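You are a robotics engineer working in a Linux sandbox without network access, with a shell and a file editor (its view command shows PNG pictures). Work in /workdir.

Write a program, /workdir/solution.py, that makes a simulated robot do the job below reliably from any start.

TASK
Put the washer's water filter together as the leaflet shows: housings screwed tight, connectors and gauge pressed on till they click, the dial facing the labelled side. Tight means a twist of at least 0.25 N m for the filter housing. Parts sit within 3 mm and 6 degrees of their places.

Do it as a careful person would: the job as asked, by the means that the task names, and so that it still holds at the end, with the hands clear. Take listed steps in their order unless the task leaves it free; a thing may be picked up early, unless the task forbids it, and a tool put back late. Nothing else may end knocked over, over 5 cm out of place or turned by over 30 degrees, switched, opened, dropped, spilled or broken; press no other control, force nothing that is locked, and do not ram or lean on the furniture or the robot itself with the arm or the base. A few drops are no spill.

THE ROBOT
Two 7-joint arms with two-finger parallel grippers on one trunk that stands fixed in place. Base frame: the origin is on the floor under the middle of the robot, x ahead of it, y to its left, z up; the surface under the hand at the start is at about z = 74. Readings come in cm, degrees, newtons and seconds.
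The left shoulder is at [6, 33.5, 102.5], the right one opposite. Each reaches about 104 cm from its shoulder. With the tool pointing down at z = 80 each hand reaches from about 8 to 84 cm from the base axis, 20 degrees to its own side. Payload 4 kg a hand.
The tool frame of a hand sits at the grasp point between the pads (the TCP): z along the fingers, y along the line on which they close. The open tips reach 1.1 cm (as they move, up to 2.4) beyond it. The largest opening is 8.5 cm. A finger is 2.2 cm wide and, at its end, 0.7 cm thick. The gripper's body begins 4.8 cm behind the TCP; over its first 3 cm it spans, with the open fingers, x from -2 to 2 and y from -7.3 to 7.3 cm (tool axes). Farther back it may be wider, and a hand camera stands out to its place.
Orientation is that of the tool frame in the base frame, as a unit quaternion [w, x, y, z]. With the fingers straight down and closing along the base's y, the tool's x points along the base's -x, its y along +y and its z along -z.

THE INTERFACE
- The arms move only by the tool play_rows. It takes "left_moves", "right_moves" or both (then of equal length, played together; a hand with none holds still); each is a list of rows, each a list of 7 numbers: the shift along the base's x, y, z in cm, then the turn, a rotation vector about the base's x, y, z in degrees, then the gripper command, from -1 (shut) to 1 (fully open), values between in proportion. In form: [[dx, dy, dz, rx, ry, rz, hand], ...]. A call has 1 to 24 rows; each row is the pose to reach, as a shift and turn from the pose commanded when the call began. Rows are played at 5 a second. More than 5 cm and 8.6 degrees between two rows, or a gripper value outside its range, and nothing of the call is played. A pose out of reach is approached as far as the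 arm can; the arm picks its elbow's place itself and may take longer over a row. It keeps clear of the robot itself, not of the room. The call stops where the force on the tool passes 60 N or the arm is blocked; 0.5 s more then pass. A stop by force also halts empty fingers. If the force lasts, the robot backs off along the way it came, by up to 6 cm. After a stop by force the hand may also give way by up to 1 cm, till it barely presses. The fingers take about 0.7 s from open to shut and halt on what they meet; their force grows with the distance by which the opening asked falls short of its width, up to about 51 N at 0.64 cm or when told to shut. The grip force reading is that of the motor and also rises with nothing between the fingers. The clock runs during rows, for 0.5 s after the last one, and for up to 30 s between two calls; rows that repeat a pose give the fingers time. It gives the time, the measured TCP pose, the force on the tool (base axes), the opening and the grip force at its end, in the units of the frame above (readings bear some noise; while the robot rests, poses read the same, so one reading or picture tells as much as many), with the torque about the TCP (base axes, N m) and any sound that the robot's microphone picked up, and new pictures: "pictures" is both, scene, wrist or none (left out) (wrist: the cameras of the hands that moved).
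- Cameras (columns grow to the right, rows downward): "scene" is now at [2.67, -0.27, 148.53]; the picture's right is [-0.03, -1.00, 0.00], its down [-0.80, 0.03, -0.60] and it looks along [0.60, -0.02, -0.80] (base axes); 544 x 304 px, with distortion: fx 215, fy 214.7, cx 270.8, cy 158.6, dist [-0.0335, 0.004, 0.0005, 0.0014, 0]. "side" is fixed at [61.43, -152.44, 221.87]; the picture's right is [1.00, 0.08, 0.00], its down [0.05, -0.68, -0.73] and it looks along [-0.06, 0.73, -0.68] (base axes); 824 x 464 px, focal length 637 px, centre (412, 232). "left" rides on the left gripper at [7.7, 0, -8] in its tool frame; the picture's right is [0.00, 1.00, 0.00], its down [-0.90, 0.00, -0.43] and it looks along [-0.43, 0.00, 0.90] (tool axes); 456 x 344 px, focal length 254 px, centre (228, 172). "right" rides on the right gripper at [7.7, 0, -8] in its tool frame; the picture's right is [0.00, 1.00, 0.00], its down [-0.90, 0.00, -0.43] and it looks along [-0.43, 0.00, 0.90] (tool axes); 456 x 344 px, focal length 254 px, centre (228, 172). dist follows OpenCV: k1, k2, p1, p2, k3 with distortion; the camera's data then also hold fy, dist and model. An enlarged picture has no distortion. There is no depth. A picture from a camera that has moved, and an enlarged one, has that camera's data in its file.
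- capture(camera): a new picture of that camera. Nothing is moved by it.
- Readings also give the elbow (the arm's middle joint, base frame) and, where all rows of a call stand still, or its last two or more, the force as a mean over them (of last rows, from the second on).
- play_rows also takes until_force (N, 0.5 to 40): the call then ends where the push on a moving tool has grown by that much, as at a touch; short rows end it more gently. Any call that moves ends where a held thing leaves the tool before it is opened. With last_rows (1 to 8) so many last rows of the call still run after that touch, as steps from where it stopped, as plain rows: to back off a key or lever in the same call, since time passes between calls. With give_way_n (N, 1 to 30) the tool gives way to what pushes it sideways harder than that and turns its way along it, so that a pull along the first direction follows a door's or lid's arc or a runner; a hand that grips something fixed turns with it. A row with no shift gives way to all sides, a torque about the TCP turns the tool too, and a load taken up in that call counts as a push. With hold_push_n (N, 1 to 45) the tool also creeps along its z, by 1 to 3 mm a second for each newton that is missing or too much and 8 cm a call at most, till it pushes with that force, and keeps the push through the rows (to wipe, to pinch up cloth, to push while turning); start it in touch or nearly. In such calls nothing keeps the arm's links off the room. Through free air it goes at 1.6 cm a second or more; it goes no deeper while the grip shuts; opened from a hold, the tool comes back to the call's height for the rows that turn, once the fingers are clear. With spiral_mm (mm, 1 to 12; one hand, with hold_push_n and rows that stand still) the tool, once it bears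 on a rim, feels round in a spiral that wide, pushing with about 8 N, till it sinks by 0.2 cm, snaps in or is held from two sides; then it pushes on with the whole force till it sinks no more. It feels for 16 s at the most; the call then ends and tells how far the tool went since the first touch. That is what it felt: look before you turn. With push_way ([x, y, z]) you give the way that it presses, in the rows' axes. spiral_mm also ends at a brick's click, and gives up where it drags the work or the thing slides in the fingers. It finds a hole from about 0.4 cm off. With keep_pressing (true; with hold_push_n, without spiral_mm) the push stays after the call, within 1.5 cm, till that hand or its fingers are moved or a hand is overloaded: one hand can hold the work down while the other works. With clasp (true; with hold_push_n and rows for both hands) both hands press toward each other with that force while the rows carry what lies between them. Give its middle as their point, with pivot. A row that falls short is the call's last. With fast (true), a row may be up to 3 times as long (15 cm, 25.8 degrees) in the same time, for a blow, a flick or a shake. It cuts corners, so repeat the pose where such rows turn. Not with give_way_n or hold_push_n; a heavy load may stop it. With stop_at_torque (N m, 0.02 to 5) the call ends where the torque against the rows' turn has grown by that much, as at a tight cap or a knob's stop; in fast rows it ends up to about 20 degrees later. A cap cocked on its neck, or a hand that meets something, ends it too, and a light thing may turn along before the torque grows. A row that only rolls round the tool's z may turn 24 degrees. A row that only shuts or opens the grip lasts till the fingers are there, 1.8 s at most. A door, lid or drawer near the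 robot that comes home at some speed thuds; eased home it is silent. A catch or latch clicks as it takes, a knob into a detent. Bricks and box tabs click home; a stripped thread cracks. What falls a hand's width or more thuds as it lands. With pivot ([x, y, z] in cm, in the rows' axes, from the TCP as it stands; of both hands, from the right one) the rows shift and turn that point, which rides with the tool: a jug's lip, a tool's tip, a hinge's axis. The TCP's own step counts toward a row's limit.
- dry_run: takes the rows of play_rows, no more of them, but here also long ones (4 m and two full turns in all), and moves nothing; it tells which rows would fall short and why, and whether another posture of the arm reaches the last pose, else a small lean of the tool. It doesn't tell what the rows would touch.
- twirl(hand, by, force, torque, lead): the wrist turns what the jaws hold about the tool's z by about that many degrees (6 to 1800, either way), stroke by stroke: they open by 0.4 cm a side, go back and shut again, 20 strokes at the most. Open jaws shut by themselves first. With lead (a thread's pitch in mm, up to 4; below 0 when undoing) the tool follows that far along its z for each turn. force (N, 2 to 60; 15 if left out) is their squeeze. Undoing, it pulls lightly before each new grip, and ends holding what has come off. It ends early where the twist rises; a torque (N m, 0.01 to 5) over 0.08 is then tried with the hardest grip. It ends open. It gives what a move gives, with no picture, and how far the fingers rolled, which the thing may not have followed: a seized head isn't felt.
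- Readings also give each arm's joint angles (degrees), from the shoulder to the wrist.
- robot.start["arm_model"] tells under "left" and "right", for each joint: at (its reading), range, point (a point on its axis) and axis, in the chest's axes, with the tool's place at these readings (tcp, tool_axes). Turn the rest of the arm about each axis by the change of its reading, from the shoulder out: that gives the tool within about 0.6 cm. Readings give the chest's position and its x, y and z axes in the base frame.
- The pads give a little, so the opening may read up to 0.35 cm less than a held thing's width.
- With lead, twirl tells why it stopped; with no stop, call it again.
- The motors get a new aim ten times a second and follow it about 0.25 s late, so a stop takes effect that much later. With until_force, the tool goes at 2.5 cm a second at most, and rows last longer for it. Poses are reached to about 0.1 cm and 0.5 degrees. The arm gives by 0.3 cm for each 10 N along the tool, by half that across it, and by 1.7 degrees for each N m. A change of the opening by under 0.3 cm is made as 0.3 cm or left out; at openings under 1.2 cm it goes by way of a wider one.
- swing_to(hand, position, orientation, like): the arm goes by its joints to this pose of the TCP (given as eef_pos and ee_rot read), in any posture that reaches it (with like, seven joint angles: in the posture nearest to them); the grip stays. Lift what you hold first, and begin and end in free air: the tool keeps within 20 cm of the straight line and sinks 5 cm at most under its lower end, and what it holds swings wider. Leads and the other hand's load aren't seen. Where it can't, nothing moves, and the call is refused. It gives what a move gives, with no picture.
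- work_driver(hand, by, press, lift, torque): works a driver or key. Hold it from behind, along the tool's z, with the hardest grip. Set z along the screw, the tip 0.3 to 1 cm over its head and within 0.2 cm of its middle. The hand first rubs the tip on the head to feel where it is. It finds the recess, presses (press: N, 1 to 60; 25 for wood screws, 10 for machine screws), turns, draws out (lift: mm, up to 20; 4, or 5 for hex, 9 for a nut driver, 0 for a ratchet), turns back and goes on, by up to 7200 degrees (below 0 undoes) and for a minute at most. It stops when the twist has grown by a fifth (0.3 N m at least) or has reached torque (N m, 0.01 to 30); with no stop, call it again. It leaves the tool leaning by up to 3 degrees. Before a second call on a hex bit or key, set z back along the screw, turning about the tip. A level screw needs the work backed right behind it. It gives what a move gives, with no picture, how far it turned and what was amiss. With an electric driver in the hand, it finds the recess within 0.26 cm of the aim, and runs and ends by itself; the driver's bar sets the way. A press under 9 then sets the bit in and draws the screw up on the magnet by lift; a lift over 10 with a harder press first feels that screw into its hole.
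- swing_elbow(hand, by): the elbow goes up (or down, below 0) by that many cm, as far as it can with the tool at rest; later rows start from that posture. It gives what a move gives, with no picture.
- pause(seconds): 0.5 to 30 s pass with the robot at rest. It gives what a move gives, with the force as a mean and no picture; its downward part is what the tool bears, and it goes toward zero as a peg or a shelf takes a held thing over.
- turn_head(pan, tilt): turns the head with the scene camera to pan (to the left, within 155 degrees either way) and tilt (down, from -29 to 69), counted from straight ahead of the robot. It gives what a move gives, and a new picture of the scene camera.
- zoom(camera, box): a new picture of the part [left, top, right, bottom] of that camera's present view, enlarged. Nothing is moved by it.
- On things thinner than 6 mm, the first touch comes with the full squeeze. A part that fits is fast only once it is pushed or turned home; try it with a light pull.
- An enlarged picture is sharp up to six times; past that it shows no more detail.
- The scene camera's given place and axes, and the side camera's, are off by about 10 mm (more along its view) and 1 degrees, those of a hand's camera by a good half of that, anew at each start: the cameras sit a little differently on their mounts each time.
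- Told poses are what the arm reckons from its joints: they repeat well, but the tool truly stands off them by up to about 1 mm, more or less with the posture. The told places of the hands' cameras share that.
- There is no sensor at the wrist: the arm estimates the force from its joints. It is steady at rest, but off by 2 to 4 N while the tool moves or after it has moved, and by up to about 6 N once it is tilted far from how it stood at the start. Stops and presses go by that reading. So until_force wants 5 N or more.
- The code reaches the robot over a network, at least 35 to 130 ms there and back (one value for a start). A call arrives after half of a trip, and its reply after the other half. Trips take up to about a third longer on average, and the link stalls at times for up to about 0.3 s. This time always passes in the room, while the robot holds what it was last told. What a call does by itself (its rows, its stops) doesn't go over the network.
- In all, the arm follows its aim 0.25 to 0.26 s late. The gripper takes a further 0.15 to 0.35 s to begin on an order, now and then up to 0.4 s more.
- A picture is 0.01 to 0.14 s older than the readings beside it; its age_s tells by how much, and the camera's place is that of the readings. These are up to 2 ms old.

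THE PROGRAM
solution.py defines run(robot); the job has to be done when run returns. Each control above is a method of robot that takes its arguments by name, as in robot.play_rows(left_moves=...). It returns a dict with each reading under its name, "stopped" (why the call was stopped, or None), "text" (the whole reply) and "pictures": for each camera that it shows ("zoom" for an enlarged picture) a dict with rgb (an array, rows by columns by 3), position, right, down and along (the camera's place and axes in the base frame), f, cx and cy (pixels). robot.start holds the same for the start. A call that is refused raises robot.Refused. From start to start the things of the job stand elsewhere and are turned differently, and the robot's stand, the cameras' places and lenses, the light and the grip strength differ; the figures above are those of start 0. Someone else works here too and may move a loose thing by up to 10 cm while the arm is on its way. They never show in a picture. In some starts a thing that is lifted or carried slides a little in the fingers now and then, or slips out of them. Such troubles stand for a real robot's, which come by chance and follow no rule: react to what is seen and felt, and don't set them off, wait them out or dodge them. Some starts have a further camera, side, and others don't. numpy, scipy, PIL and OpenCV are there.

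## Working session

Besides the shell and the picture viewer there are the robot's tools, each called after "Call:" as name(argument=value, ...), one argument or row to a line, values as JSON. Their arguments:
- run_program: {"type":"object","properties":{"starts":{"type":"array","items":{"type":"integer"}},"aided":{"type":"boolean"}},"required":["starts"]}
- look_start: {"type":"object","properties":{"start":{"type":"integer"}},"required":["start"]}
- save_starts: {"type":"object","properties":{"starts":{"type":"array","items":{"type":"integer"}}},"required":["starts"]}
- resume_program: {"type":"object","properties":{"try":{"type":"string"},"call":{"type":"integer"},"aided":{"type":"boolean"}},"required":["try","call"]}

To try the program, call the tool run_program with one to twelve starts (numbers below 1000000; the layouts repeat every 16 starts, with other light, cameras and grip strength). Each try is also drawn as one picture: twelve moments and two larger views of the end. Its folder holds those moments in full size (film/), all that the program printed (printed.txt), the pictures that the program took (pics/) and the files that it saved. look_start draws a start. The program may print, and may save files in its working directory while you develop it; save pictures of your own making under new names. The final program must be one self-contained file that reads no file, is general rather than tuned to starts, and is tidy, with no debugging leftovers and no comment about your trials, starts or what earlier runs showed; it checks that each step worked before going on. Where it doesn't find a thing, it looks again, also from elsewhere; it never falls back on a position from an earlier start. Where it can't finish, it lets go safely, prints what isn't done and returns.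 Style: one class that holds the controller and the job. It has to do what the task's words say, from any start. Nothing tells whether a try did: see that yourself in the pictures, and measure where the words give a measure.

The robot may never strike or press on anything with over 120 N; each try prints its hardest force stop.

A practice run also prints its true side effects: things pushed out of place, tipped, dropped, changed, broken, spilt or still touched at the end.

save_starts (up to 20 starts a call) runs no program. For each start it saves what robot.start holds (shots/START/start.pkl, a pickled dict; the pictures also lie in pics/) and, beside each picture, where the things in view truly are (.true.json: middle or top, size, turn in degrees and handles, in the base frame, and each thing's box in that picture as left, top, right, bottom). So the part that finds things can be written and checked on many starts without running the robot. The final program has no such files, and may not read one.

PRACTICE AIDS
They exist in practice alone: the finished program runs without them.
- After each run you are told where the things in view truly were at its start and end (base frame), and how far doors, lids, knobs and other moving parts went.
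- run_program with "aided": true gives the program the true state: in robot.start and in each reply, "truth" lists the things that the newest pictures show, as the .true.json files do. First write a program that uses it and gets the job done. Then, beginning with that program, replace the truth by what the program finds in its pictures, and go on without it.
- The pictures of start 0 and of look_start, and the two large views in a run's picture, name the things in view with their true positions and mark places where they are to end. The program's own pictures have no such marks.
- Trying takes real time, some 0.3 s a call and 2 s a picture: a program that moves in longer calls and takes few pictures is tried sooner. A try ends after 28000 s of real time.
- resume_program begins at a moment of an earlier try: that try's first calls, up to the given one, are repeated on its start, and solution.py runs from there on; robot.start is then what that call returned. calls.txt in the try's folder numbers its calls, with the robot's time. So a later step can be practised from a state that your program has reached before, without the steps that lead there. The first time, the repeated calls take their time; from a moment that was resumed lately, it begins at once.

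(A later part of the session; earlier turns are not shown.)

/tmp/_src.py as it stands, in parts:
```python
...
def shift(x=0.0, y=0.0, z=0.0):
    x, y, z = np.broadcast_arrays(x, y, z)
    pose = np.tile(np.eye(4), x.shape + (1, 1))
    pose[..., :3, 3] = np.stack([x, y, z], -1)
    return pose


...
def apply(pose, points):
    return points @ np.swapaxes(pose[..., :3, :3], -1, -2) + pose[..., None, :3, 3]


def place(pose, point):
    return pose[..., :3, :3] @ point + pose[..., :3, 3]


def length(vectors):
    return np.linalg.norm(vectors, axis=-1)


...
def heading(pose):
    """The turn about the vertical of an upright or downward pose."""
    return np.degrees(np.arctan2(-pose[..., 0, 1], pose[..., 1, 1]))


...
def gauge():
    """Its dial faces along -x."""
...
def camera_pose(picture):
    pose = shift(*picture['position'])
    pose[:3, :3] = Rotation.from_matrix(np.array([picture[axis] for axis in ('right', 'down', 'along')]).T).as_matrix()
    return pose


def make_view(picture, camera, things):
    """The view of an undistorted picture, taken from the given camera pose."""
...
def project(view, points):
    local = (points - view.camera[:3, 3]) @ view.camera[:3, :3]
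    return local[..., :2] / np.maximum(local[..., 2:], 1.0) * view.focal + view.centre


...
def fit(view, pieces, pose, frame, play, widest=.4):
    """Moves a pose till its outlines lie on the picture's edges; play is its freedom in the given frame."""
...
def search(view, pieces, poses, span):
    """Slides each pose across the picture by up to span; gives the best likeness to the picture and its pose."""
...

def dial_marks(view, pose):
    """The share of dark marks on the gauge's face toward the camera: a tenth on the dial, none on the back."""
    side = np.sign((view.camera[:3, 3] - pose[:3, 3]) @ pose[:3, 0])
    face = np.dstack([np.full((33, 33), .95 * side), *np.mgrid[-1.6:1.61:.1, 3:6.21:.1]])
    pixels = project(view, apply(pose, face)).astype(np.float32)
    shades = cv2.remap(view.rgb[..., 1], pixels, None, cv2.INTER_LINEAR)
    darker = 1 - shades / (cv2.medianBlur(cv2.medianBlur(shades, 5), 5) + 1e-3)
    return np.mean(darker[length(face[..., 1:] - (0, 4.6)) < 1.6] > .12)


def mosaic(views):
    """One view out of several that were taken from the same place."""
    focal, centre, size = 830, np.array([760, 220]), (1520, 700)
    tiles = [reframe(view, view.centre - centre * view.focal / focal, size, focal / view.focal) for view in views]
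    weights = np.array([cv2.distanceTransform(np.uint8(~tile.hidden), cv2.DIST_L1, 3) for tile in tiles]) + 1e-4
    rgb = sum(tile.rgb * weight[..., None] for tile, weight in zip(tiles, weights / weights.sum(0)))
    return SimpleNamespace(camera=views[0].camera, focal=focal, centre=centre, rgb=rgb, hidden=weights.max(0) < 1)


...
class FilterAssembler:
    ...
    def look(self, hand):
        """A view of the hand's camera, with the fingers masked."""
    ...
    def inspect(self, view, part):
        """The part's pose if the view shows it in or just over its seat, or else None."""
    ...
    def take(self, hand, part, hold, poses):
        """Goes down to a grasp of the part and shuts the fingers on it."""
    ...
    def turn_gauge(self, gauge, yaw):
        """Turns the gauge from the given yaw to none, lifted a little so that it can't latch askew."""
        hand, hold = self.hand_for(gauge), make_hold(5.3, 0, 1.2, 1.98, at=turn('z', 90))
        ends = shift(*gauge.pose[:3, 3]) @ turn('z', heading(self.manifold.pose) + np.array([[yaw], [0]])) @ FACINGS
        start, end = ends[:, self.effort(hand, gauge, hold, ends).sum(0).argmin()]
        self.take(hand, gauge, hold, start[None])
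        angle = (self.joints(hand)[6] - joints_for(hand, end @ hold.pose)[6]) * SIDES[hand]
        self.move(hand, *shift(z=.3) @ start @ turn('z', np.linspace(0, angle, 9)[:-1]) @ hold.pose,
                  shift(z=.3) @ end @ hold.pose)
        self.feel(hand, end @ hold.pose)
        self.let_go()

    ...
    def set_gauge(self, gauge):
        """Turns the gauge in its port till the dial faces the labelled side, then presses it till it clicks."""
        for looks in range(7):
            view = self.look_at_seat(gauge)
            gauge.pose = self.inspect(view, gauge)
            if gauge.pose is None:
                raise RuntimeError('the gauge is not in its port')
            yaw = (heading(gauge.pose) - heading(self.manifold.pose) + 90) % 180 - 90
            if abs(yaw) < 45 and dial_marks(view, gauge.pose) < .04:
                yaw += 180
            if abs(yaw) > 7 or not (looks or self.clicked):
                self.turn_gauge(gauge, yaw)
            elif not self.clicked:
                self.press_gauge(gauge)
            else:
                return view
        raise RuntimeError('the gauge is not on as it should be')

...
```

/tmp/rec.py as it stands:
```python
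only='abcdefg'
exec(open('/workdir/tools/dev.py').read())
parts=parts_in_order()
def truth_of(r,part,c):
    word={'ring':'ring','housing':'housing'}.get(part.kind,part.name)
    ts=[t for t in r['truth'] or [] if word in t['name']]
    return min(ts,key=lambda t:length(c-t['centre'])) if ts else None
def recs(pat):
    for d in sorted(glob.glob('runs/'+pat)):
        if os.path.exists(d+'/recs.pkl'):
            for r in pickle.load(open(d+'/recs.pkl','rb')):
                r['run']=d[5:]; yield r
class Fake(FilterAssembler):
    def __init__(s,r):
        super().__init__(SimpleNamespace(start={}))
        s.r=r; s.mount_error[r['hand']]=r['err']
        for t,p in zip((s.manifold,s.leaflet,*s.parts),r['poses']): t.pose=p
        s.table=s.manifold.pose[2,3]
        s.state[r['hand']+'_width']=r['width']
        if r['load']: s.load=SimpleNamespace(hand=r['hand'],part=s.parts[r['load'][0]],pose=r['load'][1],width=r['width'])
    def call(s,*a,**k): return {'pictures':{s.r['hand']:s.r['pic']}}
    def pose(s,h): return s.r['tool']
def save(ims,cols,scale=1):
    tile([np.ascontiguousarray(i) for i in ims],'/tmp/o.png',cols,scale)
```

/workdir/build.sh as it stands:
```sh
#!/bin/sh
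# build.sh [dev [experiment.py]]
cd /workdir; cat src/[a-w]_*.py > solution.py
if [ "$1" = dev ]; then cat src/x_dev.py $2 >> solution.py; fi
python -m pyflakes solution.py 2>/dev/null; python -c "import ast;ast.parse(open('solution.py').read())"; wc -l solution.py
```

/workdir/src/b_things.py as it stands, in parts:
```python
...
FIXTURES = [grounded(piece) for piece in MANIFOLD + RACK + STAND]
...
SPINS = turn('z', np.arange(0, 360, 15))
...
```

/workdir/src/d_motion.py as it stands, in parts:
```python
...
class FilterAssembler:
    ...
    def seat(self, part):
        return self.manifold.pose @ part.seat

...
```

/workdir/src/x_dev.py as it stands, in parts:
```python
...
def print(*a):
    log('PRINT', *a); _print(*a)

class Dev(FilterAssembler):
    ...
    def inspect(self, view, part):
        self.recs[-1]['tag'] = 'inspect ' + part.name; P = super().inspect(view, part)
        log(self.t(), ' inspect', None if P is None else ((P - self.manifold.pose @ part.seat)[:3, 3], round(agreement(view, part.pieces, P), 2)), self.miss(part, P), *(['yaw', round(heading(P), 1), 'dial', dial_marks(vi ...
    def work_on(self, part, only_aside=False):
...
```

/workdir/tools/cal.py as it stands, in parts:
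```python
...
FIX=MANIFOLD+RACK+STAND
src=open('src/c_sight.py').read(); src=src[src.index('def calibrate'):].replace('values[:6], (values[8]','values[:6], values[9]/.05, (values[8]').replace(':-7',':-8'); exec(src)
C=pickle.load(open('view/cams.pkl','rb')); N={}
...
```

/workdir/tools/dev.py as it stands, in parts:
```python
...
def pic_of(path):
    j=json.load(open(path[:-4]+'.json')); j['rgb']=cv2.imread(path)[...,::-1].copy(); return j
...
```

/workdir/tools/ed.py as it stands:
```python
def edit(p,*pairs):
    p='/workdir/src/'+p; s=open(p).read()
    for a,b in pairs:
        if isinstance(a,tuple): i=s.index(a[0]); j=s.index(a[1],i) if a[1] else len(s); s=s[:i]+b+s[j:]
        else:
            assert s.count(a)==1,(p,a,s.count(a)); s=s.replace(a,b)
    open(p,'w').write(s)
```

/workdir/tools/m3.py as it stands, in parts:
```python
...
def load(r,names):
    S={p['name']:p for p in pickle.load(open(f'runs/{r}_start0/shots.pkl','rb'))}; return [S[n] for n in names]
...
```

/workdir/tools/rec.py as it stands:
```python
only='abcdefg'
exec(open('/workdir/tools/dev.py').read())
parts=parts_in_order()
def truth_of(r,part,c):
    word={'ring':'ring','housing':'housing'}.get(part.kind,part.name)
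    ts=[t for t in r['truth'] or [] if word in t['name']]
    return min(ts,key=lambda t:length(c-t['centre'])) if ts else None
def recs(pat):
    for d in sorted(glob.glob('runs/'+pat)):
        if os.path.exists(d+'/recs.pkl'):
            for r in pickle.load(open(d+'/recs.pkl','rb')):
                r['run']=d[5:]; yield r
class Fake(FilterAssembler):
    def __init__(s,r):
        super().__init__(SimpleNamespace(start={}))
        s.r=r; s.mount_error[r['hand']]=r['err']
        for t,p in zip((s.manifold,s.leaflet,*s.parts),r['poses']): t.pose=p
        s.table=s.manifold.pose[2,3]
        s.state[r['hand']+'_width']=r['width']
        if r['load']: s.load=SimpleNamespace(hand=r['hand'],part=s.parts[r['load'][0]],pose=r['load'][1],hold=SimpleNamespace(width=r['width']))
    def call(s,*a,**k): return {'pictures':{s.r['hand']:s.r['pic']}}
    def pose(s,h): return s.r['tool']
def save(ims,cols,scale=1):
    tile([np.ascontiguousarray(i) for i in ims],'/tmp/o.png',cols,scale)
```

View /workdir/view/f.png

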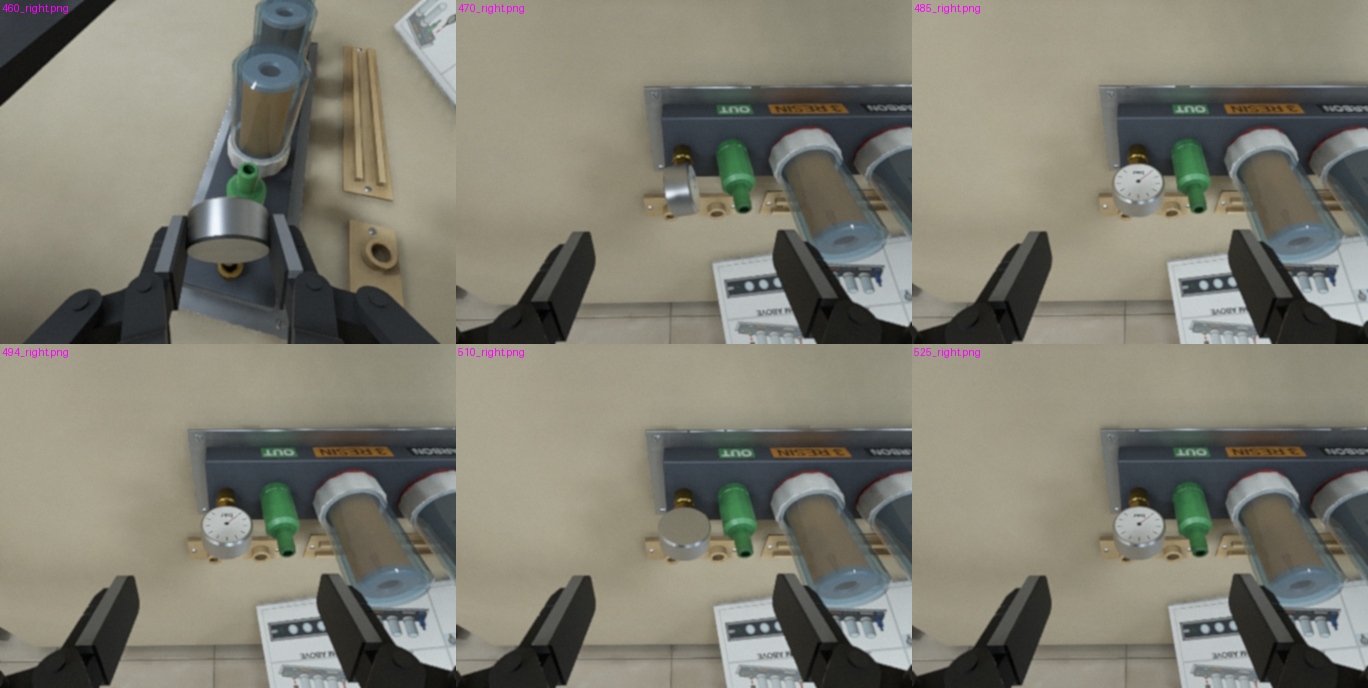

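```bash
cd /workdir && cat > tools/dial.py <<'EOF'
exec(open('/workdir/tools/rec.py').read())
G=parts[-1]
def face(view,pose,blur=0):
    side=np.sign((view.camera[:3,3]-pose[:3,3])@pose[:3,0])
    f=np.dstack([np.full((33,33),.95*side),*np.mgrid[-1.6:1.61:.1,3:6.21:.1]])
    px=project(view,apply(pose,f)).astype(np.float32)
    return cv2.remap(cv2.GaussianBlur(view.rgb,(0,0),blur) if blur else view.rgb,px,None,cv2.INTER_LINEAR)
out=[]
MY={k:[t for t in (lambda d:d if isinstance(d,list) else d['things'])(json.load(open(f'shots/{k}/pics/000_scene.true.json'))) if 'ring' in t['name']] for k in range(16)}
MAN={0:(56,-3),1:(56,7),2:(61,-8),3:(56,2),4:(61,2),5:(56,7),6:(56,2),7:(56,7),8:(61,2),9:(61,-8),10:(61,2),11:(56,2),12:(56,-3),13:(61,2),14:(61,2),15:(61,-8)}
for d in sorted(glob.glob('runs/03[0-3]_*')+glob.glob('runs/02[48]_*')):
    M=shift(*MAN[int(d.split('start')[1])%16],74); seat=M@G.seat; n=0
    for f in sorted(glob.glob(d+'/pics/*_right.png'))[-8:]:
        p=pic_of(f); C=camera_pose(p); loc=(place(seat,G.middle)-C[:3,3])@C[:3,:3]
        if length(loc-(0,0,21))>3.5 or C[0,2]<.5: continue
        v=make_view(p,C,[SimpleNamespace(pieces=FIXTURES,pose=M)])
        P=search(v,G.pieces,(seat@SPINS[:12]),2)[1]; P=fit(v,G.pieces,P,shift(*place(P,G.middle)),(1,1,1,1,1,10))
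        if abs((heading(P)+90)%180-90)<45: out.append((f[5:],[face(v,P,b) for b in (0,.7,1.1)])); n+=1
    if n>3: print(d,n)
pickle.dump(out,open('view/dials.pkl','wb')); print(len(out))
EOF
python tools/dial.py && python - <<'EOF'
import pickle,cv2,numpy as np
np.set_printoptions(precision=3,suppress=True,linewidth=200)
D=pickle.load(open('/workdir/view/dials.pkl','rb')); R=np.hypot(*np.mgrid[-1.6:1.61:.1,-1.6:1.61:.1])
def ms(im):
    s=np.ascontiguousarray(im[...,1]); d=1-s/(cv2.medianBlur(cv2.medianBlur(s,5),5)+1e-3)
    sm=cv2.GaussianBlur(s,(0,0),1)
    return np.mean(d[R<1.6]>.12), 1-sm[R<.6].min()/np.median(sm[R<1])
for b in range(3):
    V=np.array([ms(x[1][b]) for x in D]); 
    if b==0: dial=V[:,1]>.18
    for k,n in enumerate(('old','hub')): print('blur',b,n,'dial lowest',np.sort(V[dial,k])[:5],'back highest',np.sort(V[~dial,k])[-4:],dial.sum(),(~dial).sum())
o=np.argsort([ms(x[1][0])[1] for x in D])[:60]
ims=[cv2.resize((D[i][1][0]*[170,160,130]).clip(0,255).astype(np.uint8),(50,50)) for i in o]
cv2.imwrite('/tmp/o.png',np.vstack([np.hstack(ims[i:i+20]) for i in (0,20,40)])[...,::-1])
EOF
```

```text
runs/030_start104 4
99
blur 0 old dial lowest [0.025 0.042 0.045 0.054 0.058] back highest [0.001 0.001 0.042 0.072] 78 21
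blur 0 hub dial lowest [0.358 0.365 0.367 0.382 0.41 ] back highest [0.029 0.031 0.044 0.046] 78 21
blur 1 old dial lowest [0.021 0.025 0.03  0.032 0.034] back highest [0.    0.001 0.028 0.05 ] 78 21
blur 1 hub dial lowest [0.307 0.309 0.319 0.33  0.346] back highest [0.027 0.029 0.035 0.042] 78 21
blur 2 old dial lowest [0.016 0.018 0.019 0.02  0.02 ] back highest [0.    0.    0.018 0.029] 78 21
blur 2 hub dial lowest [0.249 0.251 0.263 0.274 0.28 ] back highest [0.027 0.028 0.029 0.039] 78 21
```

View /tmp/o.png

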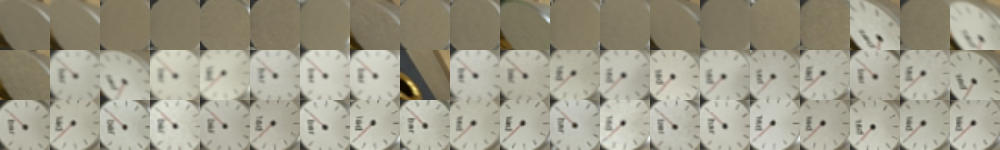

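```bash
cd /workdir && grep "inspect.*dial\|heard" runs/030_start104/log.txt | tail -7 | sed 's/(array.*yaw/yaw/' | cut -c1-110; python - <<'EOF'
import pickle,cv2,numpy as np
np.set_printoptions(precision=3,suppress=True,linewidth=200)
D=pickle.load(open('/workdir/view/dials.pkl','rb')); R=np.hypot(*np.mgrid[-1.6:1.61:.1,-1.6:1.61:.1])
def m(im):
    s=cv2.GaussianBlur(np.ascontiguousarray(im[...,1]),(0,0),1)[R<.8]; return 1-s.min()/np.median(s)
for b in (0,2): print(np.sort([m(x[1][b]) for x in D])[14:28])
exec(open('/workdir/tools/ed.py').read())
edit('c_sight.py',(("def dial_marks(","def mosaic("),'''def shows_dial(view, pose):
    """Tells whether the gauge's face toward the camera has the needle's dark hub in its middle; its back is blank."""
    side = np.sign((view.camera[:3, 3] - pose[:3, 3]) @ pose[:3, 0])
    face = np.dstack([np.full((21, 21), .95 * side), *np.mgrid[-1:1:21j, -1:1:21j]])
    pixels = project(view, apply(pose @ shift(z=4.6), face)).astype(np.float32)
    shades = cv2.GaussianBlur(cv2.remap(view.rgb[..., 1], pixels, None, cv2.INTER_LINEAR), (0, 0), 1)
    middle = shades[length(face[..., 1:]) < .8]
    return middle.min() < .85 * np.median(middle)


'''))
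edit('g_job.py',("dial_marks(view, gauge.pose) < .04","not shows_dial(view, gauge.pose)"),
("""        self.take(hand, gauge, hold, start[None])
""","""        self.take(hand, gauge, hold, start[None])
        self.clicked = False        # lifting undoes the latch
"""))
edit('x_dev.py',("dial_marks(view, P)","shows_dial(view, P)"))
EOF
./build.sh; cp solution.py /tmp/_src.py; awk 'length>120' solution.py; cat > /tmp/s.py <<'EOF'
exec(open('/workdir/tools/rec.py').read())
import collections
C=collections.Counter()
for r in recs('02[458]_*'):
    if r['tag']=='inspect gauge':
        A=Fake(r); v=A.look(r['hand']); g=A.parts[-1]; P=A.inspect(v,g)
        t=[t for t in r['truth'] if 'gauge' in t['name']]
        if P is None or not t or abs((heading(P)+90)%180-90)>45: continue
        C[(bool(abs((t[0]['yaw']+270)%360-180)<90),bool(shows_dial(v,P)))]+=1
print('(truly facing, judged facing):',C)
EOF
python /tmp/s.py
```

```text
[452 t=1080]    STOP  ['heard: snap'] z 83.74 F [-3.4, -3.6, 45.5] T [0.0, 0.29, 0.04] {'hold_push_n': 45.0}
[519 t=1198]  inspect yaw -103.9 dial 0.0
[534 t=1229]  inspect yaw -179.8 dial 0.0
[549 t=1258]  inspect yaw -179.1 dial 0.11964735516372796
[553 t=1269]    STOP  ['heard: snap'] z 85.79 F [-12.4, -5.7, 45.4] T [-0.16, 0.52, 0.12] {'hold_push_n': 45.0
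[558 t=1275]  inspect yaw 174.6 dial 0.10075566750629723
[558 t=1275]  inspect yaw 174.6 dial 0.10075566750629723
[0.03  0.031 0.031 0.036 0.043 0.182 0.29  0.36  0.367 0.372 0.382 0.41  0.411 0.413]
[0.026 0.026 0.027 0.028 0.039 0.151 0.217 0.252 0.255 0.261 0.272 0.279 0.287 0.287]
1654 solution.py
(truly facing, judged facing): Counter({(True, True): 50, (False, False): 12, (False, True): 6})
```

```bash
cd /workdir && cat > /tmp/s.py <<'EOF'
exec(open('/workdir/tools/rec.py').read())
ims=[]
for r in recs('02[458]_*'):
    if r['tag']=='inspect gauge':
        t=[t for t in r['truth'] if 'gauge' in t['name']]
        if not t or abs((t[0]['yaw']+270)%360-180)<90: continue
        A=Fake(r); v=A.look(r['hand']); g=A.parts[-1]; P=A.inspect(v,g)
        if P is None or abs((heading(P)+90)%180-90)>45 or not shows_dial(v,P): continue
        print(r['run'],r['call'],t[0]['yaw'],t[0].get('tilt'),t[0]['size'],round(heading(P)))
        p=project(v,place(P,g.middle)).astype(int); ims.append(r['pic']['rgb'][p[1]-50:p[1]+50,p[0]-50:p[0]+50])
save(ims,6,1.5)
EOF
python /tmp/s.py
```

```text
025_start43 657 80.0 90 [4.2, 2.0, 6.7] 176
025_start43 666 80.0 90 [4.2, 2.0, 6.7] -178
025_start46 522 70.0 90 [4.2, 2.0, 6.7] -179
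025_start46 531 70.0 90 [4.2, 2.0, 6.7] 177
025_start6 666 37.0 90 [4.2, 2.0, 6.7] 176
025_start6 675 37.0 90 [4.2, 2.0, 6.7] 175
```

View /tmp/o.png

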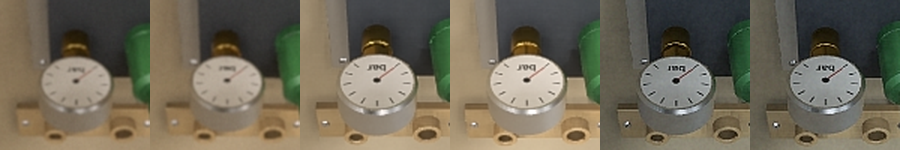

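```bash
cd /workdir && ./build.sh && cp -r src bak/035 && cp solution.py bak/035/solution_clean.py && grep -c "class " solution.py
```

```text
1654 solution.py
1
```

Call:
run_program(
  starts=[129,138,139,140,141,142,143,144,145,146,147,148],
)

```text
start 129: the program ran to its end; ended at 1181 s after 546 calls; force stops 0; side effects: none; picture: runs/035_start129/film.png
truly, at the start (base frame, cm): sealing ring middle [67.5, 20.7, 75.4], turned -90.0 degrees; sediment cartridge middle [42.6, -33.0, 78.0], turned 127.0 degrees; sealing ring middle [67.5, 12.0, 75.4], turned -90.0 degrees; carbon cartridge middle [53.5, -21.5, 78.0], turned 104.0 degrees; sealing ring middle [67.5, 3.3, 75.4], turned -90.0 degrees; resin cartridge middle [66.2, -22.1, 78.0], turned -103.0 degrees; mesh strainer middle [61.5, -38.1, 75.6], turned -144.0 degrees; filter housing middle [40.5, 23.7, 76.8], turned 35.0 degrees; filter housing middle [47.5, 40.8, 76.8], turned 19.0 degrees; filter housing middle [69.5, 47.7, 76.8], turned -111.0 degrees; inlet connector middle [82.2, -13.3, 75.4], turned 175.0 degrees; outlet connector middle [53.2, -30.6, 75.4], turned -85.0 degrees; pressure gauge middle [35.8, -16.1, 75.0], turned -163.0 degrees
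truly, at the end (base frame, cm): sealing ring middle [56.0, 15.3, 76.9], turned -115.0 degrees; sediment cartridge middle [56.0, 15.2, 82.3], turned 99.0 degrees; sealing ring middle [56.0, 7.0, 76.9], turned -116.0 degrees; carbon cartridge middle [56.0, 7.1, 82.3], turned 93.0 degrees; sealing ring middle [56.1, -1.1, 76.9], turned -94.0 degrees; resin cartridge middle [56.0, -1.2, 82.3], turned 164.0 degrees; filter housing middle [56.0, -1.2, 82.0], turned -3.0 degrees; filter housing middle [56.0, 7.0, 82.0], turned 68.0 degrees; filter housing middle [56.0, 15.2, 82.0], turned 83.0 degrees; inlet connector middle [56.0, 21.6, 80.5], turned 99.0 degrees; outlet connector middle [56.1, -7.5, 80.5], turned 149.0 degrees; pressure gauge middle [56.0, -12.2, 80.1], turned -90.0 degrees
Looking again, as the resin cartridge slipped out of the fingers.
Looking again, as the housing of the resin stage slipped out of the fingers.
Looking again, as stopped in row 5 (left hand): the held thing left the tool; the commanded pose is now the measured one.
Looking again, as the housing of the resin stage slipped out of the fingers.
Looking again, as the right hand missed the gauge.
The filter is put together.

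start 138: the program ran to its end; ended at 1200 s after 540 calls; force stops 0; side effects: none; picture: runs/035_start138/film.png
truly, at the start (base frame, cm): sealing ring middle [72.5, 15.7, 75.4], turned -90.0 degrees; sediment cartridge middle [79.2, -12.5, 78.0], turned 155.0 degrees; sealing ring middle [72.5, 7.0, 75.4], turned -90.0 degrees; carbon cartridge middle [69.5, -29.4, 78.0], turned -72.0 degrees; sealing ring middle [72.5, -1.7, 75.4], turned -90.0 degrees; resin cartridge middle [59.3, -25.9, 78.0], turned 159.0 degrees; mesh strainer middle [45.5, -21.0, 75.6], turned -125.0 degrees; filter housing middle [46.6, 15.5, 76.8], turned -40.0 degrees; filter housing middle [63.2, 29.3, 76.8], turned 108.0 degrees; filter housing middle [75.1, 32.2, 76.8], turned 47.0 degrees; inlet connector middle [78.6, -29.2, 75.4], turned 18.0 degrees; outlet connector middle [86.5, -34.5, 75.4], turned -1.0 degrees; pressure gauge middle [82.7, -20.8, 75.0], turned 157.0 degrees
truly, at the end (base frame, cm): sealing ring middle [61.0, 10.3, 76.9], turned -114.0 degrees; sediment cartridge middle [61.0, 10.2, 82.3], turned -161.0 degrees; sealing ring middle [61.1, 2.0, 76.9], turned -132.0 degrees; carbon cartridge middle [61.0, 2.0, 82.3], turned -69.0 degrees; sealing ring middle [61.0, -6.3, 76.9], turned -45.0 degrees; resin cartridge middle [61.0, -6.2, 82.3], turned -179.0 degrees; mesh strainer middle [61.0, 16.7, 79.1], turned -64.0 degrees; filter housing middle [61.0, -6.2, 82.0], turned -90.0 degrees; filter housing middle [61.0, 2.0, 82.0], turned -2.0 degrees; filter housing middle [61.0, 10.2, 82.0], turned 98.0 degrees; inlet connector middle [61.0, 16.6, 80.5], turned -93.0 degrees; outlet connector middle [61.0, -12.6, 80.5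], turned 97.0 degrees; pressure gauge middle [61.0, -17.2, 80.1], turned -91.0 degrees
Looking again, as stopped in row 5 (right hand): the held thing left the tool; the commanded pose is now the measured one.
Looking again, as the housing of the resin stage slipped out of the fingers.
Looking again, as the inlet connector slipped out of the fingers.
Looking again, as the gauge slipped out of the fingers.
The filter is put together.

start 139: the program ran to its end; ended at 1071 s after 445 calls; force stops 0; side effects: none; picture: runs/035_start139/film.png
truly, at the start (base frame, cm): sealing ring middle [67.5, 15.7, 75.4], turned -90.0 degrees; sediment cartridge middle [58.0, -38.6, 78.0], turned 175.0 degrees; sealing ring middle [67.4, 6.7, 75.4], turned -91.0 degrees; carbon cartridge middle [78.2, -29.3, 78.0], turned -14.0 degrees; sealing ring middle [67.5, -1.7, 75.4], turned -90.0 degrees; resin cartridge middle [44.4, -8.6, 78.0], turned -180.0 degrees; mesh strainer middle [68.6, -28.2, 75.6], turned 1.0 degrees; filter housing middle [57.6, 23.3, 76.8], turned -6.0 degrees; filter housing middle [47.3, 33.3, 76.8], turned 49.0 degrees; filter housing middle [44.6, 6.0, 76.8], turned 60.0 degrees; inlet connector middle [41.7, -22.2, 75.4], turned 153.0 degrees; outlet connector middle [39.7, -32.4, 75.4], turned -116.0 degrees; pressure gauge middle [56.8, -23.0, 75.0], turned 80.0 degrees
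truly, at the end (base frame, cm): sealing ring middle [55.9, 10.3, 76.9], turned -112.0 degrees; sediment cartridge middle [56.0, 10.2, 82.3], turned -139.0 degrees; sealing ring middle [56.1, 2.0, 76.9], turned -90.0 degrees; carbon cartridge middle [56.0, 2.1, 82.3], turned 29.0 degrees; sealing ring middle [55.9, -6.2, 76.9], turned -93.0 degrees; resin cartridge middle [56.0, -6.1, 82.3], turned -158.0 degrees; mesh strainer middle [56.0, 16.6, 79.1], turned 178.0 degrees; filter housing middle [56.0, 2.0, 82.0], turned 138.0 degrees; filter housing middle [56.0, 10.2, 82.0], turned 70.0 degrees; filter housing middle [56.0, -6.2, 82.0], turned -85.0 degrees; inlet connector middle [56.0, 16.6, 80.5], turned 102.0 degrees; outlet connector middle [56.0, -12.6, 80.5], turned -76.0 degrees; pressure gauge middle [56.0, -17.2, 80.1], turned -90.0 degrees
The filter is put together.

start 140: the program ran to its end; ended at 1074 s after 445 calls; force stops 0; side effects: none; picture: runs/035_start140/film.png
truly, at the start (base frame, cm): sealing ring middle [67.5, 10.7, 75.4], turned -90.0 degrees; sediment cartridge middle [48.2, -31.5, 78.0], turned 79.0 degrees; sealing ring middle [67.5, 2.0, 75.4], turned -90.0 degrees; carbon cartridge middle [56.9, -41.9, 78.0], turned 167.0 degrees; sealing ring middle [67.5, -6.7, 75.4], turned -90.0 degrees; resin cartridge middle [58.8, -34.5, 78.0], turned -37.0 degrees; mesh strainer middle [61.5, -27.3, 75.6], turned 23.0 degrees; filter housing middle [68.8, 42.3, 76.8], turned -172.0 degrees; filter housing middle [75.1, 17.8, 76.8], turned 79.0 degrees; filter housing middle [75.7, 29.6, 76.8], turned -2.0 degrees; inlet connector middle [75.3, -10.2, 75.4], turned 151.0 degrees; outlet connector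 middle [42.9, -23.5, 75.4], turned -145.0 degrees; pressure gauge middle [67.2, -41.7, 75.0], turned -67.0 degrees
truly, at the end (base frame, cm): sealing ring middle [55.9, 5.2, 76.9], turned -78.0 degrees; sediment cartridge middle [56.0, 5.3, 82.3], turned 75.0 degrees; sealing ring middle [56.0, -3.0, 76.9], turned -61.0 degrees; carbon cartridge middle [56.0, -3.0, 82.3], turned -159.0 degrees; sealing ring middle [56.1, -11.1, 76.9], turned -41.0 degrees; resin cartridge middle [56.0, -11.2, 82.3], turned -14.0 degrees; mesh strainer middle [56.0, 11.6, 79.1], turned 39.0 degrees; filter housing middle [56.0, 5.2, 82.0], turned 85.0 degrees; filter housing middle [56.0, -11.2, 82.0], turned 57.0 degrees; filter housing middle [56.0, -3.0, 82.0], turned 74.0 degrees; inlet connector middle [56.0, 11.6, 80.5], turned -54.0 degrees; outlet connector middle [56.0, -17.6, 80.5], turned 3.0 degrees; pressure gauge middle [56.0, -22.2, 80.1], turned -90.0 degrees
The filter is put together.

start 141: the program ran to its end; ended at 1045 s after 432 calls; force stops 0; side effects: none; picture: runs/035_start141/film.png
truly, at the start (base frame, cm): sealing ring middle [72.5, 15.7, 75.4], turned -90.0 degrees; sediment cartridge middle [42.5, -13.3, 78.0], turned -32.0 degrees; sealing ring middle [72.5, 7.0, 75.4], turned -90.0 degrees; carbon cartridge middle [59.5, -33.1, 78.0], turned 28.0 degrees; sealing ring middle [72.5, -1.7, 75.4], turned -90.0 degrees; resin cartridge middle [81.0, -5.9, 78.0], turned -82.0 degrees; mesh strainer middle [45.8, -31.2, 75.6], turned -79.0 degrees; filter housing middle [46.5, 0.5, 76.8], turned -13.0 degrees; filter housing middle [55.7, 36.9, 76.8], turned -11.0 degrees; filter housing middle [73.6, 35.5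, 76.8], turned -160.0 degrees; inlet connector middle [76.7, -36.8, 75.4], turned -103.0 degrees; outlet connector middle [49.8, -13.4, 75.4], turned -81.0 degrees; pressure gauge middle [65.1, -23.5, 75.1], turned 158.0 degrees
truly, at the end (base frame, cm): sealing ring middle [60.9, 10.2, 76.9], turned -78.0 degrees; sediment cartridge middle [61.0, 10.2, 82.3], turned -138.0 degrees; sealing ring middle [61.0, 2.1, 76.9], turned -125.0 degrees; carbon cartridge middle [61.0, 2.0, 82.3], turned 45.0 degrees; sealing ring middle [61.0, -6.2, 76.9], turned -33.0 degrees; resin cartridge middle [61.0, -6.2, 82.3], turned -34.0 degrees; mesh strainer middle [61.0, 16.6, 79.1], turned -110.0 degrees; filter housing middle [61.0, -6.2, 82.0], turned -81.0 degrees; filter housing middle [61.0, 10.2, 82.0], turned 68.0 degrees; filter housing middle [61.0, 2.0, 82.0], turned 43.0 degrees; inlet connector middle [61.1, 16.6, 80.5], turned -29.0 degrees; outlet connector middle [61.0, -12.6, 80.5], turned 121.0 degrees; pressure gauge middle [61.0, -17.2, 80.1], turned -89.0 degrees
The filter is put together.

start 142: the program ran to its end; ended at 1048 s after 451 calls; force stops 0; side effects: none; picture: runs/035_start142/film.png
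truly, at the start (base frame, cm): sealing ring middle [72.5, 15.7, 75.4], turned -90.0 degrees; sediment cartridge middle [57.9, -28.2, 78.0], turned -23.0 degrees; sealing ring middle [72.5, 7.0, 75.4], turned -90.0 degrees; carbon cartridge middle [86.5, -32.5, 78.0], turned -65.0 degrees; sealing ring middle [72.5, -1.7, 75.4], turned -90.0 degrees; resin cartridge middle [42.5, -20.1, 78.0], turned -95.0 degrees; mesh strainer middle [63.7, -43.2, 75.6], turned 39.0 degrees; filter housing middle [38.6, 6.5, 76.8], turned -65.0 degrees; filter housing middle [55.6, 26.1, 76.8], turned -160.0 degrees; filter housing middle [85.0, 29.6, 76.8], turned 45.0 degrees; inlet connector middle [60.9, -37.1, 75.4], turned 118.0 degrees; outlet connector middle [50.3, -12.6, 75.4], turned -114.0 degrees; pressure gauge middle [48.1, -3.9, 75.0], turned 70.0 degrees
truly, at the end (base frame, cm): sealing ring middle [60.9, 10.2, 76.9], turned -114.0 degrees; sediment cartridge middle [61.0, 10.2, 82.3], turned 30.0 degrees; sealing ring middle [61.0, 2.1, 76.9], turned -134.0 degrees; carbon cartridge middle [61.0, 2.0, 82.3], turned -31.0 degrees; sealing ring middle [61.0, -6.2, 76.9], turned -49.0 degrees; resin cartridge middle [61.0, -6.2, 82.3], turned -67.0 degrees; mesh strainer middle [61.0, 16.6, 79.1], turned -156.0 degrees; filter housing middle [61.0, -6.2, 82.0], turned 97.0 degrees; filter housing middle [61.0, 10.2, 82.0], turned 100.0 degrees; filter housing middle [61.0, 2.0, 82.0], turned 54.0 degrees; inlet connector middle [61.0, 16.6, 80.5], turned -5.0 degrees; outlet connector middle [61.0, -12.6, 80.5], turned 39.0 degrees; pressure gauge middle [61.0, -17.2, 80.1], turned -90.0 degrees
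The filter is put together.

start 143: the program ran to its end; ended at 1207 s after 578 calls; force stops 0; side effects: none; picture: runs/035_start143/film.png
truly, at the start (base frame, cm): sealing ring middle [72.5, 5.7, 75.4], turned -90.0 degrees; sediment cartridge middle [47.3, -21.2, 78.0], turned 47.0 degrees; sealing ring middle [72.5, -3.0, 75.4], turned -90.0 degrees; carbon cartridge middle [80.2, -40.8, 78.0], turned 121.0 degrees; sealing ring middle [72.4, -11.9, 75.4], turned -90.0 degrees; resin cartridge middle [80.1, -32.5, 78.0], turned -124.0 degrees; mesh strainer middle [54.1, -11.2, 74.7], turned -90.0 degrees; filter housing middle [67.2, 21.3, 76.8], turned -112.0 degrees; filter housing middle [41.6, 13.8, 76.8], turned 107.0 degrees; filter housing middle [53.8, 19.0, 76.8], turned 162.0 degrees; inlet connector middle [56.4, -52.5, 75.4], turned -96.0 degrees; outlet connector middle [40.0, -22.9, 75.4], turned 88.0 degrees; pressure gauge middle [46.1, -4.8, 75.0], turned -136.0 degrees
truly, at the end (base frame, cm): sealing ring middle [60.9, 0.3, 76.9], turned -140.0 degrees; sediment cartridge middle [61.0, 0.2, 82.3], turned 1.0 degrees; sealing ring middle [60.9, -8.0, 76.9], turned -70.0 degrees; carbon cartridge middle [61.0, -8.0, 82.3], turned 166.0 degrees; sealing ring middle [61.1, -16.2, 76.9], turned -46.0 degrees; resin cartridge middle [61.0, -16.2, 82.3], turned -73.0 degrees; filter housing middle [61.0, 0.2, 82.0], turned 50.0 degrees; filter housing middle [61.0, -16.2, 82.0], turned -33.0 degrees; filter housing middle [61.0, -8.0, 82.0], turned -90.0 degrees; inlet connector middle [61.0, 6.6, 80.5], turned -97.0 degrees; outlet connector middle [61.0, -22.6, 80.5], turned -109.0 degrees; pressure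 gauge middle [61.0, -27.2, 80.1], turned -90.0 degrees
Looking again, as the housing of the sediment stage slipped out of the fingers.
Looking again, as the outlet connector slipped out of the fingers.
The filter is put together.

start 144: the program ran to its end; ended at 1145 s after 520 calls; force stops 0; side effects: none; picture: runs/035_start144/film.png
truly, at the start (base frame, cm): sealing ring middle [67.5, 10.7, 75.4], turned -90.0 degrees; sediment cartridge middle [72.0, -33.7, 78.0], turned 159.0 degrees; sealing ring middle [67.5, 2.0, 75.4], turned -90.0 degrees; carbon cartridge middle [78.9, -28.6, 78.0], turned -29.0 degrees; sealing ring middle [67.5, -6.7, 75.4], turned -90.0 degrees; resin cartridge middle [62.5, -31.5, 78.0], turned -56.0 degrees; mesh strainer middle [49.5, -31.3, 75.6], turned 34.0 degrees; filter housing middle [40.3, 6.8, 76.8], turned 65.0 degrees; filter housing middle [58.2, 25.2, 76.8], turned -79.0 degrees; filter housing middle [73.2, 33.5, 76.8], turned 87.0 degrees; inlet connector middle [77.0, -41.1, 75.4], turned 151.0 degrees; outlet connector middle [34.4, -26.0, 75.4], turned -124.0 degrees; pressure gauge middle [41.5, -5.4, 75.0], turned 3.0 degrees
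truly, at the end (base frame, cm): sealing ring middle [56.0, 5.1, 76.9], turned -93.0 degrees; sediment cartridge middle [56.0, 5.3, 82.3], turned -176.0 degrees; sealing ring middle [56.0, -3.0, 76.9], turned -57.0 degrees; carbon cartridge middle [56.0, -2.9, 82.3], turned 26.0 degrees; sealing ring middle [56.1, -11.2, 76.9], turned -52.0 degrees; resin cartridge middle [56.0, -11.2, 82.3], turned -37.0 degrees; mesh strainer middle [56.0, 11.6, 79.1], turned 80.0 degrees; filter housing middle [56.0, -11.2, 82.0], turned -44.0 degrees; filter housing middle [56.0, 5.2, 82.0], turned 159.0 degrees; filter housing middle [56.0, -3.0, 82.0], turned -143.0 degrees; inlet connector middle [56.0, 11.6, 80.5], turned -55.0 degrees; outlet connector middle [56.0, -17.6, 80.5], turned -76.0 degrees; pressure gauge middle [56.0, -22.2, 80.1], turned -90.0 degrees
Looking again, as the left arm falls short.
Looking again, as the left arm falls short.
Looking again, as the left arm falls short.
Looking again, as the left arm falls short.
Looking again, as stopped in row 3 (left hand): the held thing left the tool; the commanded pose is now the measured one.
Looking again, as the housing of the carbon stage slipped out of the fingers.
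Looking again, as the outlet connector slipped out of the fingers.
The filter is put together.

start 145: the program ran to its end; ended at 1057 s after 451 calls; force stops 0; side effects: none; picture: runs/035_start145/film.png
truly, at the start (base frame, cm): sealing ring middle [67.5, 20.7, 75.4], turned -90.0 degrees; sediment cartridge middle [42.6, -33.0, 78.0], turned 127.0 degrees; sealing ring middle [67.5, 12.0, 75.4], turned -90.0 degrees; carbon cartridge middle [53.5, -21.5, 78.0], turned 104.0 degrees; sealing ring middle [67.5, 3.3, 75.4], turned -90.0 degrees; resin cartridge middle [66.2, -22.1, 78.0], turned -103.0 degrees; mesh strainer middle [61.5, -38.1, 75.6], turned -144.0 degrees; filter housing middle [40.5, 23.7, 76.8], turned 35.0 degrees; filter housing middle [47.5, 40.8, 76.8], turned 19.0 degrees; filter housing middle [69.5, 47.7, 76.8], turned -111.0 degrees; inlet connector middle [82.2, -13.3, 75.4], turned 175.0 degrees; outlet connector middle [53.2, -30.6, 75.4], turned -85.0 degrees; pressure gauge middle [35.8, -16.1, 75.0], turned -163.0 degrees; leaflet middle [88.5, 16.0, 87.3], turned -74.0 degrees
truly, at the end (base frame, cm): sealing ring middle [56.0, 15.3, 76.9], turned -108.0 degrees; sediment cartridge middle [56.0, 15.2, 82.3], turned 92.0 degrees; sealing ring middle [56.0, 6.9, 76.9], turned -89.0 degrees; carbon cartridge middle [56.0, 7.1, 82.3], turned 89.0 degrees; sealing ring middle [56.1, -1.2, 76.9], turned -84.0 degrees; resin cartridge middle [56.0, -1.1, 82.3], turned -83.0 degrees; mesh strainer middle [56.0, 21.6, 79.1], turned -125.0 degrees; filter housing middle [56.0, -1.2, 82.0], turned 27.0 degrees; filter housing middle [56.0, 7.0, 82.0], turned 73.0 degrees; filter housing middle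 [56.0, 15.2, 82.0], turned 63.0 degrees; inlet connector middle [56.0, 21.6, 80.5], turned 79.0 degrees; outlet connector middle [56.0, -7.5, 80.5], turned 114.0 degrees; pressure gauge middle [56.0, -12.2, 80.1], turned -89.0 degrees
Looking again, as the housing of the resin stage slipped out of the fingers.
The filter is put together.

start 146: the program ran to its end; ended at 1191 s after 521 calls; force stops 0; side effects: none; picture: runs/035_start146/film.png
truly, at the start (base frame, cm): sealing ring middle [72.5, 5.7, 75.4], turned -90.0 degrees; sediment cartridge middle [75.7, -46.9, 78.0], turned -50.0 degrees; sealing ring middle [72.5, -3.0, 75.4], turned -90.0 degrees; carbon cartridge middle [62.4, -44.3, 78.0], turned 157.0 degrees; sealing ring middle [72.5, -11.7, 75.4], turned -90.0 degrees; resin cartridge middle [48.6, -19.3, 78.0], turned -104.0 degrees; mesh strainer middle [68.2, -16.2, 74.7], turned 91.0 degrees; filter housing middle [56.1, 19.5, 76.8], turned 128.0 degrees; filter housing middle [42.4, -1.8, 76.8], turned -65.0 degrees; filter housing middle [78.9, 24.6, 76.8], turned 150.0 degrees; inlet connector middle [59.9, -35.5, 75.4], turned 86.0 degrees; outlet connector middle [79.5, -17.6, 75.4], turned 86.0 degrees; pressure gauge middle [85.6, -38.9, 75.0], turned -75.0 degrees
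truly, at the end (base frame, cm): sealing ring middle [61.0, 0.3, 76.9], turned -135.0 degrees; sediment cartridge middle [61.0, 0.2, 82.3], turned 21.0 degrees; carbon cartridge middle [61.0, -8.0, 82.3], turned -166.0 degrees; sealing ring middle [61.1, -16.2, 76.9], turned -116.0 degrees; resin cartridge middle [61.0, -16.2, 82.3], turned -113.0 degrees; mesh strainer middle [61.0, 6.6, 79.1], turned -168.0 degrees; filter housing middle [61.0, 0.2, 82.0], turned 173.0 degrees; filter housing middle [61.0, -8.0, 82.0], turned -82.0 degrees; filter housing middle [61.0, -16.2, 82.0], turned 22.0 degrees; inlet connector middle [61.0, 6.6, 80.5], turned 84.0 degrees; outlet connector middle [61.0, -22.5, 80.5], turned -87.0 degrees; pressure gauge middle [61.0, -27.2, 80.1], turned -90.0 degrees
The filter is put together.

start 147: the program ran to its end; ended at 1152 s after 522 calls; force stops 0; side effects: none; picture: runs/035_start147/film.png
truly, at the start (base frame, cm): sealing ring middle [67.5, 15.7, 75.4], turned -90.0 degrees; sediment cartridge middle [69.5, -37.9, 78.0], turned -32.0 degrees; sealing ring middle [67.5, 7.0, 75.4], turned -90.0 degrees; carbon cartridge middle [39.3, -21.3, 78.0], turned 112.0 degrees; sealing ring middle [67.5, -1.7, 75.4], turned -90.0 degrees; resin cartridge middle [48.3, 4.0, 78.0], turned 31.0 degrees; mesh strainer middle [42.1, -2.0, 75.6], turned -156.0 degrees; filter housing middle [70.2, 29.2, 76.8], turned -87.0 degrees; filter housing middle [46.0, 40.9, 76.8], turned -123.0 degrees; filter housing middle [40.6, 20.7, 76.8], turned 24.0 degrees; inlet connector middle [71.1, -15.8, 75.4], turned -2.0 degrees; outlet connector middle [52.7, -26.6, 75.4], turned -154.0 degrees; pressure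 gauge middle [75.1, 6.4, 75.0], turned 171.0 degrees; leaflet middle [91.2, 1.9, 87.3], turned -85.0 degrees
truly, at the end (base frame, cm): sealing ring middle [55.9, 10.3, 76.9], turned -118.0 degrees; sediment cartridge middle [56.0, 10.2, 82.3], turned 20.0 degrees; sealing ring middle [56.0, 2.0, 76.9], turned -80.0 degrees; carbon cartridge middle [56.0, 2.0, 82.3], turned 36.0 degrees; sealing ring middle [56.1, -6.2, 76.9], turned -92.0 degrees; resin cartridge middle [56.0, -6.2, 82.3], turned 14.0 degrees; mesh strainer middle [56.0, 16.6, 79.1], turned -41.0 degrees; filter housing middle [56.0, 2.0, 82.0], turned 77.0 degrees; filter housing middle [56.0, 10.2, 82.0], turned 119.0 degrees; filter housing middle [56.0, -6.2, 82.0], turned 104.0 degrees; inlet connector middle [56.1, 16.7, 80.5], turned -142.0 degrees; outlet connector middle [56.0, -12.5, 80.5], turned 124.0 degrees; pressure gauge middle [56.0, -17.2, 80.1], turned -90.0 degrees
Looking again, as the strainer slipped out of the fingers.
The filter is put together.

start 148: the program ran to its end; ended at 1158 s after 507 calls; force stops 0; side effects: none; picture: runs/035_start148/film.png
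truly, at the start (base frame, cm): sealing ring middle [72.5, 15.7, 75.4], turned -90.0 degrees; sediment cartridge middle [53.9, -29.3, 78.0], turned -35.0 degrees; sealing ring middle [72.5, 7.0, 75.4], turned -90.0 degrees; carbon cartridge middle [58.6, -39.2, 78.0], turned -122.0 degrees; sealing ring middle [72.5, -1.7, 75.4], turned -90.0 degrees; resin cartridge middle [45.1, -6.9, 78.0], turned 66.0 degrees; mesh strainer middle [76.2, -9.9, 74.7], turned 91.0 degrees; filter housing middle [43.5, 9.1, 76.8], turned 46.0 degrees; filter housing middle [38.8, 26.9, 76.8], turned -123.0 degrees; filter housing middle [59.2, 33.1, 76.8], turned 75.0 degrees; inlet connector middle [67.4, -19.5, 75.4], turned 93.0 degrees; outlet connector middle [90.6, -32.1, 75.4], turned -118.0 degrees; pressure gauge middle [75.5, -16.4, 75.5], turned 77.0 degrees
truly, at the end (base frame, cm): sealing ring middle [60.9, 10.3, 76.9], turned -117.0 degrees; sediment cartridge middle [61.0, 10.2, 82.3], turned -124.0 degrees; sealing ring middle [61.0, 2.1, 76.9], turned -112.0 degrees; carbon cartridge middle [61.0, 2.0, 82.3], turned -108.0 degrees; sealing ring middle [61.0, -6.3, 76.9], turned -45.0 degrees; resin cartridge middle [61.0, -6.2, 82.3], turned 35.0 degrees; mesh strainer middle [61.0, 16.7, 79.1], turned -72.0 degrees; filter housing middle [61.0, -6.2, 82.0], turned 23.0 degrees; filter housing middle [61.0, 10.2, 82.0], turned 106.0 degrees; filter housing middle [61.0, 2.0, 82.0], turned -154.0 degrees; inlet connector middle [61.0, 16.6, 80.5], turned 140.0 degrees; outlet connector middle [61.1, -12.6, 80.5], turned 79.0 degrees; pressure gauge middle [61.0, -17.2, 80.1], turned -90.0 degrees
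The filter is put together.
```

```bash
cd /workdir; cat > tools/seen.py <<'EOF'
"""seen.py run:part_index ...  last hand pictures of a seat before it is covered"""
exec(open('/workdir/tools/rec.py').read())
MAN={0:(56,-3),1:(56,7),2:(61,-8),3:(56,2),4:(61,2),5:(56,7),6:(56,2),7:(56,7),8:(61,2),9:(61,-8),10:(61,2),11:(56,2),12:(56,-3),13:(61,2),14:(61,2),15:(61,-8)}
ims=[]
for a in sys.argv[1:]:
    d,k=a.split(':'); part=parts[int(k)]; M=shift(*MAN[int(d.split('start')[1])%16],74); seat=M@part.seat; c=[]
    for f in sorted(glob.glob(f'runs/{d}/pics/*t.png')):
        p=pic_of(f); C=camera_pose(p); loc=(place(seat,part.middle)-C[:3,3])@C[:3,:3]
        if loc[2]>32 or abs(loc[0])>.75*loc[2] or abs(loc[1])>.55*loc[2]: continue
        v=make_view(p,C,[SimpleNamespace(pieces=FIXTURES,pose=M)]); s,P=search(v,part.pieces,seat[None],1.2)
        c.append((s,f,cv2.getRectSubPix(p['rgb'],(110,110),tuple(map(float,project(v,place(P,part.middle)))))))
    for s,f,im in sorted(sorted(c,key=lambda x:-x[0])[:3],key=lambda x:x[1]):
        cv2.putText(im,d.split('start')[1]+' '+f.split('/')[-1][:3],(1,10),0,.35,(255,0,255)); ims.append(im)
save(ims,9,1.1)
EOF
python tools/seen.py 035_start129:9 035_start143:9 035_start146:1; grep -n "swing_to\|turn_head\|twirl" runs/035_start144/calls.txt | awk '{printf "%s:%s:%s ", $1,$2,substr($4,1,3)}' | sed 's/[0-9]*:\([0-9]*:[0-9.]*:\)/\1/g'; echo; grep -n "swing_to\|turn_head" runs/031_start120/calls.txt | awk '{printf "%s:%s:%s ", $1,$2,substr($4,1,3)}'
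```

```text
5:9.2:tur 184:326.9:twi 185:356.8:twi 186:371.8:twi 187:384.5:twi 201:410.6:swi 206:416.5:swi 211:422.2:swi 216:427.9:swi 230:448.7:tur 259:545.7:twi 260:575.3:twi 261:592.3:twi 262:604.6:twi 299:731.2:twi 300:757.5:twi 301:769.6:twi 331:827.6:swi 342:847.6:swi 390:929.7:tur 418:967.1:swi 428:982.8:swi 456:1023.7:swi 
2:2:9.4:swi 7:7:21.7:tur 66:66:119.5:swi 224:224:472.9:tur 237:237:493.5:swi 270:270:540.4:tur 315:315:720.8:swi 329:329:746.4:swi 337:337:761.1:tur 350:350:781.2:swi 360:360:799.1:swi 384:384:836.5:tur 505:505:1135.7:swi 
```

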